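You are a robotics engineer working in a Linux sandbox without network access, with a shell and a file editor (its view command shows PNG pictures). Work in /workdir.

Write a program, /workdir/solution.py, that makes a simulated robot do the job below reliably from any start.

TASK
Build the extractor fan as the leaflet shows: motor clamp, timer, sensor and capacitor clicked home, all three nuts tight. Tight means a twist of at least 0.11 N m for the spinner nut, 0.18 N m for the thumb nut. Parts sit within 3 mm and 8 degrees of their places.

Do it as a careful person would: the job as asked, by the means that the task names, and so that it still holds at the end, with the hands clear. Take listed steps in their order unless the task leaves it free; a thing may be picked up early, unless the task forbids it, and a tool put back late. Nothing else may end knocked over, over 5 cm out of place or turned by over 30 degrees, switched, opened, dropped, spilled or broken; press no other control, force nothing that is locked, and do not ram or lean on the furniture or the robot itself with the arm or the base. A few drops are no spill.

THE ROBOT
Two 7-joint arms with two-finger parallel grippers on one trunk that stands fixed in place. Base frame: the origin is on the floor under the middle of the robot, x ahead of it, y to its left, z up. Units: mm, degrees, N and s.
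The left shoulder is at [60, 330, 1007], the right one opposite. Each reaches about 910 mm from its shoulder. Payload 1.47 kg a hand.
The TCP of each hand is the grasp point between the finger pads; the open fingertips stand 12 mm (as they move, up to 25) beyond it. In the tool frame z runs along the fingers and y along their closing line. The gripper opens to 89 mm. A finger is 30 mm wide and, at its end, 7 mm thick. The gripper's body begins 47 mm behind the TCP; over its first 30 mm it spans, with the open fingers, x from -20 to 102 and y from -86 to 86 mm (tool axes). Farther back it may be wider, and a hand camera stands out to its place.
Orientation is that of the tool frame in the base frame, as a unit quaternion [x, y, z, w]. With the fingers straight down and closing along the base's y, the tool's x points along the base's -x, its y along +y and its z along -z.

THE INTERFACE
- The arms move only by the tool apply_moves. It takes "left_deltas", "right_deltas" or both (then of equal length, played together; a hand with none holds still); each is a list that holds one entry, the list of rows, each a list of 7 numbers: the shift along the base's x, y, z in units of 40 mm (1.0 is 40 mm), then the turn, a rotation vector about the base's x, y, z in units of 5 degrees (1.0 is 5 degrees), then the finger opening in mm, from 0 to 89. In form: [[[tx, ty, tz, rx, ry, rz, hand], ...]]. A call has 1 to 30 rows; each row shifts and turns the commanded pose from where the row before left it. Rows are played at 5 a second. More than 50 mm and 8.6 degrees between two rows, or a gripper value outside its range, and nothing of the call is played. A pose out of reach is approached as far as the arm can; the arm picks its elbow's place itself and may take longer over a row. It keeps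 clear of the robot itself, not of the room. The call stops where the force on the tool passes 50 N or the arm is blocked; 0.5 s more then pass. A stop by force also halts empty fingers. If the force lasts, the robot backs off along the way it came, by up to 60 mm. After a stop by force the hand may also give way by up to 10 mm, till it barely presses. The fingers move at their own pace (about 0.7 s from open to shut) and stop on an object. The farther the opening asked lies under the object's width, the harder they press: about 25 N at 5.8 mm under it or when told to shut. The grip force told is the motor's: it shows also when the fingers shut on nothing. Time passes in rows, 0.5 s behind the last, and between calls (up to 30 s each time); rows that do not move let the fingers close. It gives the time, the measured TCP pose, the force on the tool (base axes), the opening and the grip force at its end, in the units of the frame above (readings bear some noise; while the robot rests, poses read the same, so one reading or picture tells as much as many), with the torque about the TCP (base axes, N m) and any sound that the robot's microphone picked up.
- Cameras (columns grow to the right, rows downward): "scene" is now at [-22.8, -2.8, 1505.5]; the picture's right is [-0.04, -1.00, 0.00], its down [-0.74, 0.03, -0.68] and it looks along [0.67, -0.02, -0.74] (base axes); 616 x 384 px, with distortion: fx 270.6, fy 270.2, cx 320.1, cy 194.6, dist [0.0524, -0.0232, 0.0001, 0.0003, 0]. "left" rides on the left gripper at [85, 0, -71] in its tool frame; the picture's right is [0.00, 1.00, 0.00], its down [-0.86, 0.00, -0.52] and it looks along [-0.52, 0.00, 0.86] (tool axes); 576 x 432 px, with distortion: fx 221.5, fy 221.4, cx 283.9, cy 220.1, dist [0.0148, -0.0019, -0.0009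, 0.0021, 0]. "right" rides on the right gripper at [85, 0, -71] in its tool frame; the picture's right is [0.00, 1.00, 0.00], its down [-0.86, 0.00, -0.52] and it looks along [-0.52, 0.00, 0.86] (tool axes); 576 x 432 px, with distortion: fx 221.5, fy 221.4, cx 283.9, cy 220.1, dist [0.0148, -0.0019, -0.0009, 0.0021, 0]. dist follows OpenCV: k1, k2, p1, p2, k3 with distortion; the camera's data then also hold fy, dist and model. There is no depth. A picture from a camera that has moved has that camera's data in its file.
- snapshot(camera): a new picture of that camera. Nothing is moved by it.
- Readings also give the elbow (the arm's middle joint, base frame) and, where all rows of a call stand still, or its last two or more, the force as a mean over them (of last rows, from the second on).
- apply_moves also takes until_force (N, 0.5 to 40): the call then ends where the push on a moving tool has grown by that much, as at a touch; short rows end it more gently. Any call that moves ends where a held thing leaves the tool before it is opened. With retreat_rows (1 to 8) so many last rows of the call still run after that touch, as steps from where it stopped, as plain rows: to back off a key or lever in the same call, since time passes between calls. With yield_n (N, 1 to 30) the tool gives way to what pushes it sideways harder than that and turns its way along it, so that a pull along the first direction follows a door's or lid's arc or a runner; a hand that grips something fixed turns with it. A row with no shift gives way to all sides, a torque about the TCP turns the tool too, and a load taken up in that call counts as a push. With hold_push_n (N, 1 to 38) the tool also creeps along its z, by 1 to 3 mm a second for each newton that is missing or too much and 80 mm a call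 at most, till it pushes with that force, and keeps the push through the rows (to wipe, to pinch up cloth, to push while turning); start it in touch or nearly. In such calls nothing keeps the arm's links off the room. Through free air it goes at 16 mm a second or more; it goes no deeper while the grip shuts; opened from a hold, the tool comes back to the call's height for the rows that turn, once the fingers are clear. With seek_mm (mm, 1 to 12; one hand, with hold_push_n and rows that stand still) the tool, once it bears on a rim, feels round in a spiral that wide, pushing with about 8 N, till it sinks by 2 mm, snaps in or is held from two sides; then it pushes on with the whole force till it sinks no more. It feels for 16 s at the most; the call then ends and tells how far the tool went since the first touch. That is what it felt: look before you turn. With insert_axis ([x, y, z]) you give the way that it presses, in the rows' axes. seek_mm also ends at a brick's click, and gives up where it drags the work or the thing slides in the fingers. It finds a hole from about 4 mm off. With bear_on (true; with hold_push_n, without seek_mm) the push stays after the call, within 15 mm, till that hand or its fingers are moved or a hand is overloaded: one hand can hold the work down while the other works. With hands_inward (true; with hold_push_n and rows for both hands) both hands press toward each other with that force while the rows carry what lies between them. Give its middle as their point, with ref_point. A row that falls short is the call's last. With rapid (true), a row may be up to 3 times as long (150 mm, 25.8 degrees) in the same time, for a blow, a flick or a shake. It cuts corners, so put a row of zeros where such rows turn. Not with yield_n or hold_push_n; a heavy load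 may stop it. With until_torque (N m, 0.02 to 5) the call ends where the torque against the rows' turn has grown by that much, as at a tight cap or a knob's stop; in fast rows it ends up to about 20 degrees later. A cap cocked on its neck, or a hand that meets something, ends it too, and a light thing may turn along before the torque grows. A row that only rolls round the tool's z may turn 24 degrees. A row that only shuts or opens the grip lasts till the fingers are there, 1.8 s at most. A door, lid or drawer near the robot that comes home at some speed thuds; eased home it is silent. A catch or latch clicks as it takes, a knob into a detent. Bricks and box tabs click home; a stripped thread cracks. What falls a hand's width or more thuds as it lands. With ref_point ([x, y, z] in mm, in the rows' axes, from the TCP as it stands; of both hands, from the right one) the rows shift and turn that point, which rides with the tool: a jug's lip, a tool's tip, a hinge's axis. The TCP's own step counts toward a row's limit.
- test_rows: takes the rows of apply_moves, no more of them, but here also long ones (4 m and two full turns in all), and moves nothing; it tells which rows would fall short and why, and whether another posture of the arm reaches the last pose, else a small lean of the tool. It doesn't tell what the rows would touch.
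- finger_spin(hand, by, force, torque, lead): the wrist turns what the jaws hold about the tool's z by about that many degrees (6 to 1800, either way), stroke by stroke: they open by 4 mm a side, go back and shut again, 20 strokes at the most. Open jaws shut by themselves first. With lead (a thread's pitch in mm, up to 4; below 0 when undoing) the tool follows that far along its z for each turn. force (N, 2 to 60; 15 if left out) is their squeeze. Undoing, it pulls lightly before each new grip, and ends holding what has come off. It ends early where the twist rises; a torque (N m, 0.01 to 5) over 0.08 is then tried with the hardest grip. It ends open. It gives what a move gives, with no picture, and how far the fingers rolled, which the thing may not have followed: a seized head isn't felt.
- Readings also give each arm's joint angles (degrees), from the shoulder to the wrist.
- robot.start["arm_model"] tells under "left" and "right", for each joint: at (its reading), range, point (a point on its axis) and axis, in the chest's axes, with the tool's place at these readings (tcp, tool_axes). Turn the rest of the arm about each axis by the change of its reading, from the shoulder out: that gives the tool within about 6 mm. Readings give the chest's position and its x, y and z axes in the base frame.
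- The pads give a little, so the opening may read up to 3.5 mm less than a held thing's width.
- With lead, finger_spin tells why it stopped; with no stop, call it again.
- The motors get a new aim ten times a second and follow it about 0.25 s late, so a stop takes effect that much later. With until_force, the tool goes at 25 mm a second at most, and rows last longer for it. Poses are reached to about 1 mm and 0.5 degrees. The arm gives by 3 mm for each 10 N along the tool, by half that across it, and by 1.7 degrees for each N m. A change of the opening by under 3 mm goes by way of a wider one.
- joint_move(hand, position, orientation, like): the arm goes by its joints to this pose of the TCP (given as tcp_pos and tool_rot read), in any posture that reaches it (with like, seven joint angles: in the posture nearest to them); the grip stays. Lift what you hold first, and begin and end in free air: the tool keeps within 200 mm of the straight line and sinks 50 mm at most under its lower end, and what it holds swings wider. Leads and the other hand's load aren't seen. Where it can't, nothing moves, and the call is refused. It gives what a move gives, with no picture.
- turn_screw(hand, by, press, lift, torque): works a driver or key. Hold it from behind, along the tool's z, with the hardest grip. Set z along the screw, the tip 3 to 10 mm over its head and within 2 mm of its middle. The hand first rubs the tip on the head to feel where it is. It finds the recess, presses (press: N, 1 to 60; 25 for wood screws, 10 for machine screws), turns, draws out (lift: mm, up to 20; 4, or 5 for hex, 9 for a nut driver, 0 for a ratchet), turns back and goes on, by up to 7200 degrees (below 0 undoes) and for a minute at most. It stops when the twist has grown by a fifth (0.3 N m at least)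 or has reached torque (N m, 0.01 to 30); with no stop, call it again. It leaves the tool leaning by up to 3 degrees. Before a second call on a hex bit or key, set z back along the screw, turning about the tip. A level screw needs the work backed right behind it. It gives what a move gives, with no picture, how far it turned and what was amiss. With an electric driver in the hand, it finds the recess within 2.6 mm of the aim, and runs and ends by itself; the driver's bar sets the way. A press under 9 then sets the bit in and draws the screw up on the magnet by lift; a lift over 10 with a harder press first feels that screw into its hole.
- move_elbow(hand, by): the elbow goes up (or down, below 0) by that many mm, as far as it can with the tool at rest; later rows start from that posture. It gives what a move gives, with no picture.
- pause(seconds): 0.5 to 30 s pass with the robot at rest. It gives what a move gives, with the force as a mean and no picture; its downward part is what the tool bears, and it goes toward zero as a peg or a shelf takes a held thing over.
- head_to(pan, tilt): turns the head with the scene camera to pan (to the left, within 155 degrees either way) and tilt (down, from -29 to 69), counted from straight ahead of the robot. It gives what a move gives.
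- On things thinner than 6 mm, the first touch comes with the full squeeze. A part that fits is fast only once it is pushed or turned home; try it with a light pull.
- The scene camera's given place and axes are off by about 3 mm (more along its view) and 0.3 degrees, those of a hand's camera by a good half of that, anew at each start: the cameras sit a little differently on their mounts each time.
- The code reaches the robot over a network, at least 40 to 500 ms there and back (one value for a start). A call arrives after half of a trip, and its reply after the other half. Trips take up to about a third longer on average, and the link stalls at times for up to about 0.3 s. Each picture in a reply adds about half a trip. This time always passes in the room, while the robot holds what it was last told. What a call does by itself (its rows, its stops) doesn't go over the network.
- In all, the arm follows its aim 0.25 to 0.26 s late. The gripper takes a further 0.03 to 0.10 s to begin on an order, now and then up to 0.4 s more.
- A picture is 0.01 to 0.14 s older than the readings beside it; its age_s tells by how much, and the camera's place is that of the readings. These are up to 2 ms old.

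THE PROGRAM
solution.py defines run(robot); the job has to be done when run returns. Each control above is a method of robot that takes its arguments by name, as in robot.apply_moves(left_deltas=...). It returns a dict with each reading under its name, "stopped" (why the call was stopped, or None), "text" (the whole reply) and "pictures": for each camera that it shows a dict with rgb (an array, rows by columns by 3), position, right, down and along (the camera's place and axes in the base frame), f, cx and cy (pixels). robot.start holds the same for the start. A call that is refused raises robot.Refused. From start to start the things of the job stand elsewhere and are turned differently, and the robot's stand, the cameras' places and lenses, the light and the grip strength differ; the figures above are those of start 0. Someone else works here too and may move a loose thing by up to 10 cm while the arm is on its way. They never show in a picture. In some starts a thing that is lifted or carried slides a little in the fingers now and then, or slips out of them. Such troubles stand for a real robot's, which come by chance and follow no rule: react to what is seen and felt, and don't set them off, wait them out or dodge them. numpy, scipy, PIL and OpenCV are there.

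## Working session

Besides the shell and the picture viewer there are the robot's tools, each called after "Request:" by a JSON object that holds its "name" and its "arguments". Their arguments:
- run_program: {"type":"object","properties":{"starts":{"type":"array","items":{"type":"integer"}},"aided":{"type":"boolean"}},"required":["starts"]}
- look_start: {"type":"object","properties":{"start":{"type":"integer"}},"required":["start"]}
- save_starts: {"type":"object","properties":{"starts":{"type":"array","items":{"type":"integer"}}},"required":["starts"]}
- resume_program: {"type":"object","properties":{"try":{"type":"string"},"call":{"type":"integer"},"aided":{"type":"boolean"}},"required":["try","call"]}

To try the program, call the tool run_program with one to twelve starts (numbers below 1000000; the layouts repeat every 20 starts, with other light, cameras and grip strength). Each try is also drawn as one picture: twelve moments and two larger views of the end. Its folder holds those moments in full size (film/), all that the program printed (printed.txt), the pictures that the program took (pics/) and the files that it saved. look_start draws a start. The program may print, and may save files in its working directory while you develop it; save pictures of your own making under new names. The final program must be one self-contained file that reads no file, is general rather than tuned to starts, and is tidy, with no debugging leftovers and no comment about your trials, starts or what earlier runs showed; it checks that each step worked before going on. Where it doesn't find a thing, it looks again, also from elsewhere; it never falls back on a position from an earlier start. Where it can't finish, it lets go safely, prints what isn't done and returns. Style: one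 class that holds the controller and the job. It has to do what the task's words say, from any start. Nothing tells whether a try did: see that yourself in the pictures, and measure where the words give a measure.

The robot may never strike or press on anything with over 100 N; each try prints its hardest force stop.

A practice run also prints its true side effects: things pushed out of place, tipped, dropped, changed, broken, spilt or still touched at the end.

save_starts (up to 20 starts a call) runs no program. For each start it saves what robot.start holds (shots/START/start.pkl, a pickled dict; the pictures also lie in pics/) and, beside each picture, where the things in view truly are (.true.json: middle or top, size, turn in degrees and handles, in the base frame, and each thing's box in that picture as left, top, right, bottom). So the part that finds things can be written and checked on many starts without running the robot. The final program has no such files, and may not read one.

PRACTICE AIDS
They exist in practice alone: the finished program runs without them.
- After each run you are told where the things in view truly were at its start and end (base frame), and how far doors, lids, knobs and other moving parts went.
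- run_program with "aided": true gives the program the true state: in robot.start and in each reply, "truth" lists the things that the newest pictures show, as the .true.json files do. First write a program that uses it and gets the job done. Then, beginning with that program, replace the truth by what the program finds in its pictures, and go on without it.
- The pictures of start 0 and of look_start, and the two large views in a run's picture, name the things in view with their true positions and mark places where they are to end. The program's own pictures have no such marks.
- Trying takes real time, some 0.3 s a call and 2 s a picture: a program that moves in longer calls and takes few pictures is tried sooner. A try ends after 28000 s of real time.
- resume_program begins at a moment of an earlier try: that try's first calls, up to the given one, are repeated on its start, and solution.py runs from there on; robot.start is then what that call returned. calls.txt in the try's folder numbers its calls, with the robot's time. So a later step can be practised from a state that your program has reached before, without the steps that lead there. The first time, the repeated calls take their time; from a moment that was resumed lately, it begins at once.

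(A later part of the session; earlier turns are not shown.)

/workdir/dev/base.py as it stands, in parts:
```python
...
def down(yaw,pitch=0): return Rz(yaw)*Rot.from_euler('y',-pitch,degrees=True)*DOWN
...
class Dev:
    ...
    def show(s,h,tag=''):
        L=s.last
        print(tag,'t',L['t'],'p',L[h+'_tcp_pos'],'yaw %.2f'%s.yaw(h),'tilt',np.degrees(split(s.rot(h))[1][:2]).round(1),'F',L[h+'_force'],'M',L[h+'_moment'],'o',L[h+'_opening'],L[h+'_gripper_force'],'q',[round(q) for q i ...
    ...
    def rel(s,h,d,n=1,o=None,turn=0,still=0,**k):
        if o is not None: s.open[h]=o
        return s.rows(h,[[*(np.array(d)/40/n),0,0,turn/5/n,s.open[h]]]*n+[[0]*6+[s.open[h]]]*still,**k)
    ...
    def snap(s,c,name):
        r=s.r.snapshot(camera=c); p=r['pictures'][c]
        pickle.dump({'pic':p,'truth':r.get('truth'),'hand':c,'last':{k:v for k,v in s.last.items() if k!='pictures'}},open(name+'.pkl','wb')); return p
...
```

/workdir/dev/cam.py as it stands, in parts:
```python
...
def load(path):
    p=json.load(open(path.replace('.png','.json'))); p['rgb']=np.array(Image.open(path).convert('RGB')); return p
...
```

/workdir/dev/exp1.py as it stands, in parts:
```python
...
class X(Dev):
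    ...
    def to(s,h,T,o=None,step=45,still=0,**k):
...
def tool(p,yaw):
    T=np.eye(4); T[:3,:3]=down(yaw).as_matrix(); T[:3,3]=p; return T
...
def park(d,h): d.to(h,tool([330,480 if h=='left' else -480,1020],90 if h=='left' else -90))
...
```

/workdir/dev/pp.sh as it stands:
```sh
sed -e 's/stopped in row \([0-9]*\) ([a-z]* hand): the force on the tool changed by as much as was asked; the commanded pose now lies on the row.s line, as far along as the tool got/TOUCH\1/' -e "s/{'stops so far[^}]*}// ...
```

```bash
cd /workdir; cat > dev/run5.py <<'EOF'
def tr(d,names,c='scene'):
    for t in d.r.snapshot(camera=c)['truth']:
        if t['name'] in names: print('   truth',t['name'],t['centre'],t['yaw'],t['tilt'],t['foot_top_z'])
def run(robot):
    d=X(robot); h='right'; n='thumb nut'; H='fan housing'; d.open[h]=39
    for i in range(3):
        d.last=robot.finger_spin(hand=h,by=1800,force=15,torque=0.22,lead=1.0); d.show(h,'spin'); tr(d,[n,H],h)
        if d.last['stopped']: break
    print(d.last['text'])
    d.rel(h,[0,0,0],turn=40,n=6,still=1); d.show(h,'back')
    d.rel(h,[0,0,0],o=0,still=2); d.show(h,'shut')
    for i in range(24):
        d.rel(h,[0,0,0],turn=-2.5,still=3); d.show(h,'turn')
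        if i%3==2: tr(d,[n,H],h)
    d.rel(h,[0,0,0],o=39,still=2); d.show(h,'open'); tr(d,[n,H],h)
EOF
cat dev/base.py dev/vis.py dev/exp1.py dev/run5.py > solution.py
```

```text
(no output)
```

Request:
{"name": "resume_program", "arguments": {"try": "008_start2", "call": 292, "aided": true}}

```text
start 2: the program ran to its end; ended at 653 s after 38 calls; force stops 1, the hardest at 50 N; side effects: none; picture: runs/009_start2/film.png
truly, at the start (base frame, mm): fan housing middle [597.0, -96.0, 787.0], turned -82.0 degrees; fan motor middle [466.0, 268.0, 770.0], turned 4.0 degrees; impeller middle [677.0, 109.0, 751.0], turned -101.0 degrees; duct ring middle [704.0, 316.0, 775.0], turned -166.0 degrees; fan grille middle [747.0, -359.0, 751.0], turned 88.0 degrees; motor clamp middle [509.0, 88.0, 753.0], turned -68.0 degrees; timer module middle [546.0, -345.0, 758.0], turned -72.0 degrees; humidity sensor middle [714.0, -583.0, 758.0], turned -154.0 degrees; capacitor middle [634.0, -500.0, 760.0], turned 55.0 degrees; spinner nut middle [564.0, 221.0, 748.0], turned -133.0 degrees; thumb nut middle [776.0, -155.0, 748.0], turned 93.0 degrees; thumb nut middle [516.0, -405.0, 748.0], turned -29.0 degrees
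truly, at the end (base frame, mm): fan housing middle [594.0, -95.0, 787.0], turned -81.0 degrees; fan motor middle [588.0, -61.0, 776.0], turned 11.0 degrees; impeller middle [588.0, -62.0, 785.0], turned -83.0 degrees; duct ring middle [588.0, -61.0, 781.0], turned -121.0 degrees; fan grille middle [589.0, -62.0, 845.0], turned 102.0 degrees; motor clamp middle [589.0, -61.0, 760.0], turned -80.0 degrees; timer module middle [652.0, -161.0, 769.0], turned 99.0 degrees; humidity sensor middle [561.0, -175.0, 764.0], turned -81.0 degrees; capacitor middle [762.0, -97.0, 751.0], turned 24.0 degrees; spinner nut middle [588.0, -61.0, 804.0], turned -97.0 degrees; thumb nut middle [777.0, -155.0, 748.0], turned 94.0 degrees; fan leaflet middle [937.0, -5.0, 873.0], turned -98.0 degrees
 0.1 22.5 q [78, 35, -53, 101, 32, 59, 106] stop None {'stops so far': '1, the hardest at 50 N'}
turn t 641.9 p [530.5, -17.8, 866.3] yaw 84.16 tilt [ 0.2 -0.6] F [-0.1, -0.2, -0.3] M [-0.02, 0.02, 0.01] o 0.1 22.6 q [78, 35, -53, 102, 33, 59, 108] stop None {'stops so far': '1, the hardest at 50 N'}
   truth fan housing [594.0, -95.0, 787.0] -81.0 0 [740.0, 834.0]
   truth thumb nut [777.0, -155.0, 748.0] 94.0 0 [740.0, 756.0]
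   truth thumb nut [516.0, -405.0, 748.0] -29.0 0 [740.0, 756.0]
turn t 643.6 p [530.3, -18.0, 865.5] yaw 81.49 tilt [ 0.3 -0.5] F [-0.4, 0.2, 0.1] M [0.0, -0.02, 0.03] o 0.1 22.4 q [78, 36, -54, 102, 33, 59, 111] stop None {'stops so far': '1, the hardest at 50 N'}
turn t 645.0 p [530.2, -17.8, 866.4] yaw 79.13 tilt [ 0.2 -0.4] F [1.2, -0.4, 0.7] M [0.04, 0.01, 0.01] o 0.1 22.6 q [78, 36, -54, 102, 33, 60, 113] stop None {'stops so far': '1, the hardest at 50 N'}
turn t 646.5 p [531.3, -17.2, 865.8] yaw 76.93 tilt [ 0.2 -0.4] F [-0.2, 0.5, 0.1] M [-0.01, 0.05, -0.04] o 0.1 23.1 q [78, 36, -54, 101, 34, 60, 115] stop None {'stops so far': '1, the hardest at 50 N'}
   truth fan housing [594.0, -95.0, 787.0] -81.0 0 [740.0, 834.0]
   truth thumb nut [777.0, -155.0, 748.0] 94.0 0 [740.0, 756.0]
   truth thumb nut [516.0, -405.0, 748.0] -29.0 0 [740.0, 756.0]
turn t 648.2 p [531.3, -17.3, 865.8] yaw 74.06 tilt [ 0.2 -0.4] F [0.4, 0.6, -0.1] M [-0.01, -0.02, 0.02] o 0.1 22.7 q [79, 37, -55, 101, 34, 60, 118] stop None {'stops so far': '1, the hardest at 50 N'}
turn t 649.6 p [531.0, -18.3, 865.5] yaw 71.77 tilt [ 0.2 -0.5] F [0.8, 0.1, 0.6] M [0.01, -0.03, 0.02] o 0.1 22.5 q [79, 37, -55, 101, 34, 60, 120] stop None {'stops so far': '1, the hardest at 50 N'}
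turn t 651.1 p [531.0, -18.4, 865.6] yaw 69.22 tilt [-0.1 -0.5] F [0.7, 1.3, -0.2] M [0.02, 0.01, 0.03] o 0.1 22.6 q [79, 37, -56, 101, 34, 60, 122] stop None {'stops so far': '1, the hardest at 50 N'}
   truth fan housing [594.0, -95.0, 787.0] -81.0 0 [740.0, 834.0]
   truth thumb nut [777.0, -155.0, 748.0] 94.0 0 [740.0, 756.0]
   truth thumb nut [516.0, -405.0, 748.0] -29.0 0 [740.0, 756.0]
open t 652.9 p [531.0, -18.4, 865.7] yaw 69.22 tilt [-0.1 -0.5] F [0.2, 0.4, -0.6] M [0.04, -0.01, 0.0] o 38.9 0.0 q [79, 37, -56, 101, 34, 60, 122] stop None {'stops so far': '1, the hardest at 50 N'}
   truth fan housing [594.0, -95.0, 787.0] -81.0 0 [740.0, 834.0]
   truth thumb nut [777.0, -155.0, 748.0] 94.0 0 [740.0, 756.0]
   truth thumb nut [516.0, -405.0, 748.0] -29.0 0 [740.0, 756.0]
```

```bash
cd /workdir; sh dev/pp.sh runs/009_start2/printed.txt | cut -c1-260 | grep -v '^left_'
```

```text
spin t 610.5 p [530.4, -18.2, 866.3] yaw 89.03 tilt [-0.1 -0.4] F [0.9, -0.6, -0.2] M [0.03, -0.02, -0.01] o 0.0 20.4 stop the jaws are shut, and hold nothing 
 truth fan housing [594.0, -95.0, 787.0] -81.0 0 [740.0, 834.0]
 truth thumb nut [777.0, -155.0, 748.0] 94.0 0 [740.0, 756.0]
 truth thumb nut [516.0, -405.0, 748.0] -29.0 0 [740.0, 756.0]
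t: 610.5
right_tcp_pos: [530.4, -18.2, 866.3]
right_tool_rot: [-0.701, 0.713, -0.003, 0.002]
right_force: [0.9, -0.6, -0.2]
right_mean force: [-0.04, 0.19, 0.22]
right_moment: [0.03, -0.02, -0.01]
right_opening: 0.0
right_gripper_force: 20.4
right_joint angles: [77.7, 35.5, -53.2, 101.3, 32.4, 59.6, 103.6]
right_elbow: [144.1, -145.8, 1226.6]
chest position: [0.0, -0.0, 1007.0]
chest axes: [[1.0, 0.0, 0.0], [0.0, 1.0, 0.0], [0.0, 0.0, 1.0]]
head pan, tilt: [-7.3, 51.4]
stops so far: 1, the hardest at 50 N
fingers rolled: 0.0
strokes: 0
stopped: the jaws are shut, and hold nothing
back t 612.8 p [530.7, -17.8, 865.2] yaw 129.07 tilt [ 0.6 -0.1] F [0.3, -0.1, 0.3] M [0.0, -0.04, 0.03] o 38.7 0.1 
shut t 614.5 p [530.7, -17.8, 865.1] yaw 129.07 tilt [ 0.5 -0.2] F [-0.4, 0.5, 1.2] M [-0.02, 0.01, -0.04] o 0.1 22.5 
turn t 615.9 p [530.7, -17.8, 865.2] yaw 126.51 tilt [ 0.5 -0.3] F [-0.4, 0.4, 0.5] M [0.04, -0.02, -0.01] o 0.1 22.6 
turn t 617.4 p [530.7, -17.8, 865.3] yaw 124.21 tilt [ 0.6 -0.3] F [-0.1, -0.2, -0.4] M [-0.06, 0.03, 0.0] o 0.1 22.8 
turn t 618.8 p [530.7, -17.7, 865.3] yaw 121.85 tilt [ 0.6 -0.3] F [0.0, 0.5, 0.0] M [0.0, 0.01, 0.01] o 0.1 22.9 
 truth fan housing [594.0, -95.0, 787.0] -81.0 0 [740.0, 834.0]
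 truth thumb nut [777.0, -155.0, 748.0] 94.0 0 [740.0, 756.0]
 truth thumb nut [516.0, -405.0, 748.0] -29.0 0 [740.0, 756.0]
turn t 620.5 p [530.6, -18.7, 865.6] yaw 119.07 tilt [ 0.6 -0.3] F [-1.1, -0.4, -0.6] M [-0.01, 0.0, -0.01] o 0.1 22.9 
turn t 622.0 p [530.7, -18.7, 865.6] yaw 116.91 tilt [ 0.5 -0.5] F [0.4, -0.5, 0.5] M [0.01, 0.03, -0.01] o 0.1 22.4 
turn t 623.4 p [530.8, -18.6, 865.7] yaw 114.24 tilt [ 0.5 -0.5] F [-0.3, 0.5, -0.8] M [-0.02, 0.02, -0.01] o 0.1 23.0 
 truth fan housing [594.0, -95.0, 787.0] -81.0 0 [740.0, 834.0]
 truth thumb nut [777.0, -155.0, 748.0] 94.0 0 [740.0, 756.0]
 truth thumb nut [516.0, -405.0, 748.0] -29.0 0 [740.0, 756.0]
turn t 625.2 p [530.9, -17.6, 865.8] yaw 111.51 tilt [ 0.2 -0.3] F [0.4, 0.0, -0.5] M [0.01, 0.02, 0.0] o 0.1 21.8 
turn t 626.7 p [530.9, -17.5, 865.8] yaw 109.12 tilt [ 0.2 -0.3] F [0.2, -0.1, -0.1] M [-0.05, 0.0, -0.02] o 0.1 22.7 
turn t 628.2 p [530.9, -17.6, 866.0] yaw 106.83 tilt [ 0.4 -0.4] F [0.3, 0.3, 0.3] M [0.0, 0.03, 0.02] o 0.1 22.5 
 truth fan housing [594.0, -95.0, 787.0] -81.0 0 [740.0, 834.0]
 truth thumb nut [777.0, -155.0, 748.0] 94.0 0 [740.0, 756.0]
 truth thumb nut [516.0, -405.0, 748.0] -29.0 0 [740.0, 756.0]
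turn t 629.8 p [530.8, -18.0, 865.9] yaw 104.13 tilt [ 0.1 -0.4] F [0.4, -0.3, -0.5] M [0.02, -0.01, -0.03] o 0.1 22.8 
turn t 631.3 p [530.8, -18.0, 865.9] yaw 101.93 tilt [ 0.3 -0.4] F [-0.3, -0.9, 0.8] M [-0.01, 0.05, 0.02] o 0.1 22.2 
turn t 632.7 p [530.8, -18.1, 866.0] yaw 99.24 tilt [ 0.3 -0.4] F [-0.2, 0.7, -0.5] M [0.01, -0.01, 0.0] o 0.1 22.8 
 truth fan housing [594.0, -95.0, 787.0] -81.0 0 [740.0, 834.0]
 truth thumb nut [777.0, -155.0, 748.0] 94.0 0 [740.0, 756.0]
 truth thumb nut [516.0, -405.0, 748.0] -29.0 0 [740.0, 756.0]
turn t 634.4 p [530.9, -18.1, 866.0] yaw 96.89 tilt [ 0.3 -0.4] F [-0.6, -0.4, -0.6] M [0.03, 0.0, 0.02] o 0.1 22.6 
turn t 635.9 p [530.9, -18.1, 866.0] yaw 94.37 tilt [ 0.2 -0.5] F [-0.5, 0.6, 0.1] M [0.0, 0.02, 0.0] o 0.1 22.7 
turn t 637.3 p [529.9, -18.1, 866.3] yaw 91.62 tilt [ 0.2 -0.5] F [0.3, 0.3, 0.3] M [-0.02, 0.01, 0.01] o 0.1 23.3 
 truth fan housing [594.0, -95.0, 787.0] -81.0 0 [740.0, 834.0]
 truth thumb nut [777.0, -155.0, 748.0] 94.0 0 [740.0, 756.0]
 truth thumb nut [516.0, -405.0, 748.0] -29.0 0 [740.0, 756.0]
turn t 639.0 p [531.3, -18.0, 866.2] yaw 89.35 tilt [ 0.2 -0.5] F [-0.7, -1.0, -0.5] M [-0.01, -0.01, -0.01] o 0.1 22.1 
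turn t 640.5 p [531.3, -18.1, 866.2] yaw 86.60 tilt [ 0.1 -0.5] F [0.4, -0.3, 0.1] M [0.02, 0.03, 0.02] o 0.1 22.5 
turn t 641.9 p [530.5, -17.8, 866.3] yaw 84.16 tilt [ 0.2 -0.6] F [-0.1, -0.2, -0.3] M [-0.02, 0.02, 0.01] o 0.1 22.6 
 truth fan housing [594.0, -95.0, 787.0] -81.0 0 [740.0, 834.0]
 truth thumb nut [777.0, -155.0, 748.0] 94.0 0 [740.0, 756.0]
 truth thumb nut [516.0, -405.0, 748.0] -29.0 0 [740.0, 756.0]
turn t 643.6 p [530.3, -18.0, 865.5] yaw 81.49 tilt [ 0.3 -0.5] F [-0.4, 0.2, 0.1] M [0.0, -0.02, 0.03] o 0.1 22.4 
turn t 645.0 p [530.2, -17.8, 866.4] yaw 79.13 tilt [ 0.2 -0.4] F [1.2, -0.4, 0.7] M [0.04, 0.01, 0.01] o 0.1 22.6 
turn t 646.5 p [531.3, -17.2, 865.8] yaw 76.93 tilt [ 0.2 -0.4] F [-0.2, 0.5, 0.1] M [-0.01, 0.05, -0.04] o 0.1 23.1 
 truth fan housing [594.0, -95.0, 787.0] -81.0 0 [740.0, 834.0]
 truth thumb nut [777.0, -155.0, 748.0] 94.0 0 [740.0, 756.0]
 truth thumb nut [516.0, -405.0, 748.0] -29.0 0 [740.0, 756.0]
turn t 648.2 p [531.3, -17.3, 865.8] yaw 74.06 tilt [ 0.2 -0.4] F [0.4, 0.6, -0.1] M [-0.01, -0.02, 0.02] o 0.1 22.7 
turn t 649.6 p [531.0, -18.3, 865.5] yaw 71.77 tilt [ 0.2 -0.5] F [0.8, 0.1, 0.6] M [0.01, -0.03, 0.02] o 0.1 22.5 
turn t 651.1 p [531.0, -18.4, 865.6] yaw 69.22 tilt [-0.1 -0.5] F [0.7, 1.3, -0.2] M [0.02, 0.01, 0.03] o 0.1 22.6 
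 truth fan housing [594.0, -95.0, 787.0] -81.0 0 [740.0, 834.0]
 truth thumb nut [777.0, -155.0, 748.0] 94.0 0 [740.0, 756.0]
 truth thumb nut [516.0, -405.0, 748.0] -29.0 0 [740.0, 756.0]
open t 652.9 p [531.0, -18.4, 865.7] yaw 69.22 tilt [-0.1 -0.5] F [0.2, 0.4, -0.6] M [0.04, -0.01, 0.0] o 38.9 0.0 
 truth fan housing [594.0, -95.0, 787.0] -81.0 0 [740.0, 834.0]
 truth thumb nut [777.0, -155.0, 748.0] 94.0 0 [740.0, 756.0]
 truth thumb nut [516.0, -405.0, 748.0] -29.0 0 [740.0, 756.0]
```

```bash
cd /workdir; cat > dev/run6.py <<'EOF'
def run(robot):
    d=X(robot); park(d,'left'); park(d,'right'); d.snap('scene','scene')
    for h,y in (('left',260),('right',-330)):
        T=np.eye(4); T[:3,:3]=down(180,-25).as_matrix(); T[:3,3]=[595,y,1070]
        print(T[:3,2])
        if T[0,2]<0: T[:3,:3]=down(180,25).as_matrix()
        d.to(h,T,o=89,still=1); d.show(h,'s1'); d.snap(h,h+'1')
        d.to(h,tool([600,y*.8,960],90 if h=='right' else -90),o=89,still=1); d.show(h,'s2'); d.snap(h,h+'2')
        d.to(h,tool([600,y*.3,900],180),o=50,still=1); d.show(h,'s3'); d.snap(h,h+'3')
        d.last=robot.move_elbow(hand=h,by=200); d.show(h,'elbow'); print(d.last[h+'_elbow']); d.aim[h]=d.T(h)
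        park(d,h)
EOF
cat dev/base.py dev/vis.py dev/exp1.py dev/run6.py > solution.py; python3 -c "
import pickle,numpy as np
s=pickle.load(open('shots/0/start.pkl','rb'))
for h in ('left','right'):
  m=s['arm_model'][h]
  for k,v in m.items(): print(k,v)
print(s.keys())
"
```

```text
at [40.23, -10.12, -12.65, 119.26, -2.33, 70.63, -151.48]
range [[-175.0, 175.0], [-116.0, 118.0], [-175.0, 175.0], [-3.0, 181.0], [-175.0, 175.0], [-95.0, 178.0], [-175.0, 175.0]]
point [[60.0, 330.0, 0.0], [60.0, 330.0, 0.0], [20.7, 363.2, 288.4], [66.6, 339.4, 297.4], [374.6, 175.6, 256.9], [374.6, 175.6, 256.9], [441.3, 139.3, 159.9]]
axis [[0.0, 0.0, -1.0], [0.6458, 0.7635, 0.0], [0.1341, -0.1134, -0.9845], [0.4655, 0.8842, -0.0385], [-0.8287, 0.4507, 0.3317], [0.4778, 0.8785, 0.0], [0.0, 0.0, 1.0]]
slides [False, False, False, False, False, False, False]
tcp [441.3, 139.3, 10.1]
tool_axes [[-1.0, 0.0003, 0.0], [0.0003, 1.0, 0.0], [0.0, 0.0, -1.0]]
at [82.15, -25.59, -50.35, 123.64, -20.22, 74.33, -139.58]
range [[-175.0, 175.0], [-116.0, 118.0], [-175.0, 175.0], [-3.0, 181.0], [-175.0, 175.0], [-95.0, 178.0], [-175.0, 175.0]]
point [[60.0, -330.0, 0.0], [60.0, -330.0, 0.0], [42.7, -455.4, 264.3], [86.9, -431.0, 278.7], [370.3, -224.8, 256.2], [370.3, -224.8, 256.2], [428.2, -175.6, 159.2]]
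axis [[0.0, 0.0, 1.0], [-0.9906, 0.1365, 0.0], [-0.059, -0.4279, 0.9019], [-0.5373, 0.775, 0.3326], [0.7331, 0.6242, -0.2702], [-0.6483, 0.7614, -0.0002], [0.0001, -0.0001, -1.0]]
slides [False, False, False, False, False, False, False]
tcp [428.2, -175.6, 9.4]
tool_axes [[-1.0, 0.0002, -0.0001], [0.0002, 1.0, -0.0001], [0.0001, -0.0001, -1.0]]
dict_keys(['stopped', 'text', 't', 'left_tcp_pos', 'left_tool_rot', 'left_force', 'left_moment', 'left_opening', 'left_gripper_force', 'left_joint angles', 'left_elbow', 'right_tcp_pos', 'right_tool_rot', 'right_force', 'right_moment', 'right_opening', 'right_gripper_force', 'right_joint angles', 'right_elbow', 'chest position', 'chest axes', 'head pan, tilt', 'pictures', 'arm_model'])
```

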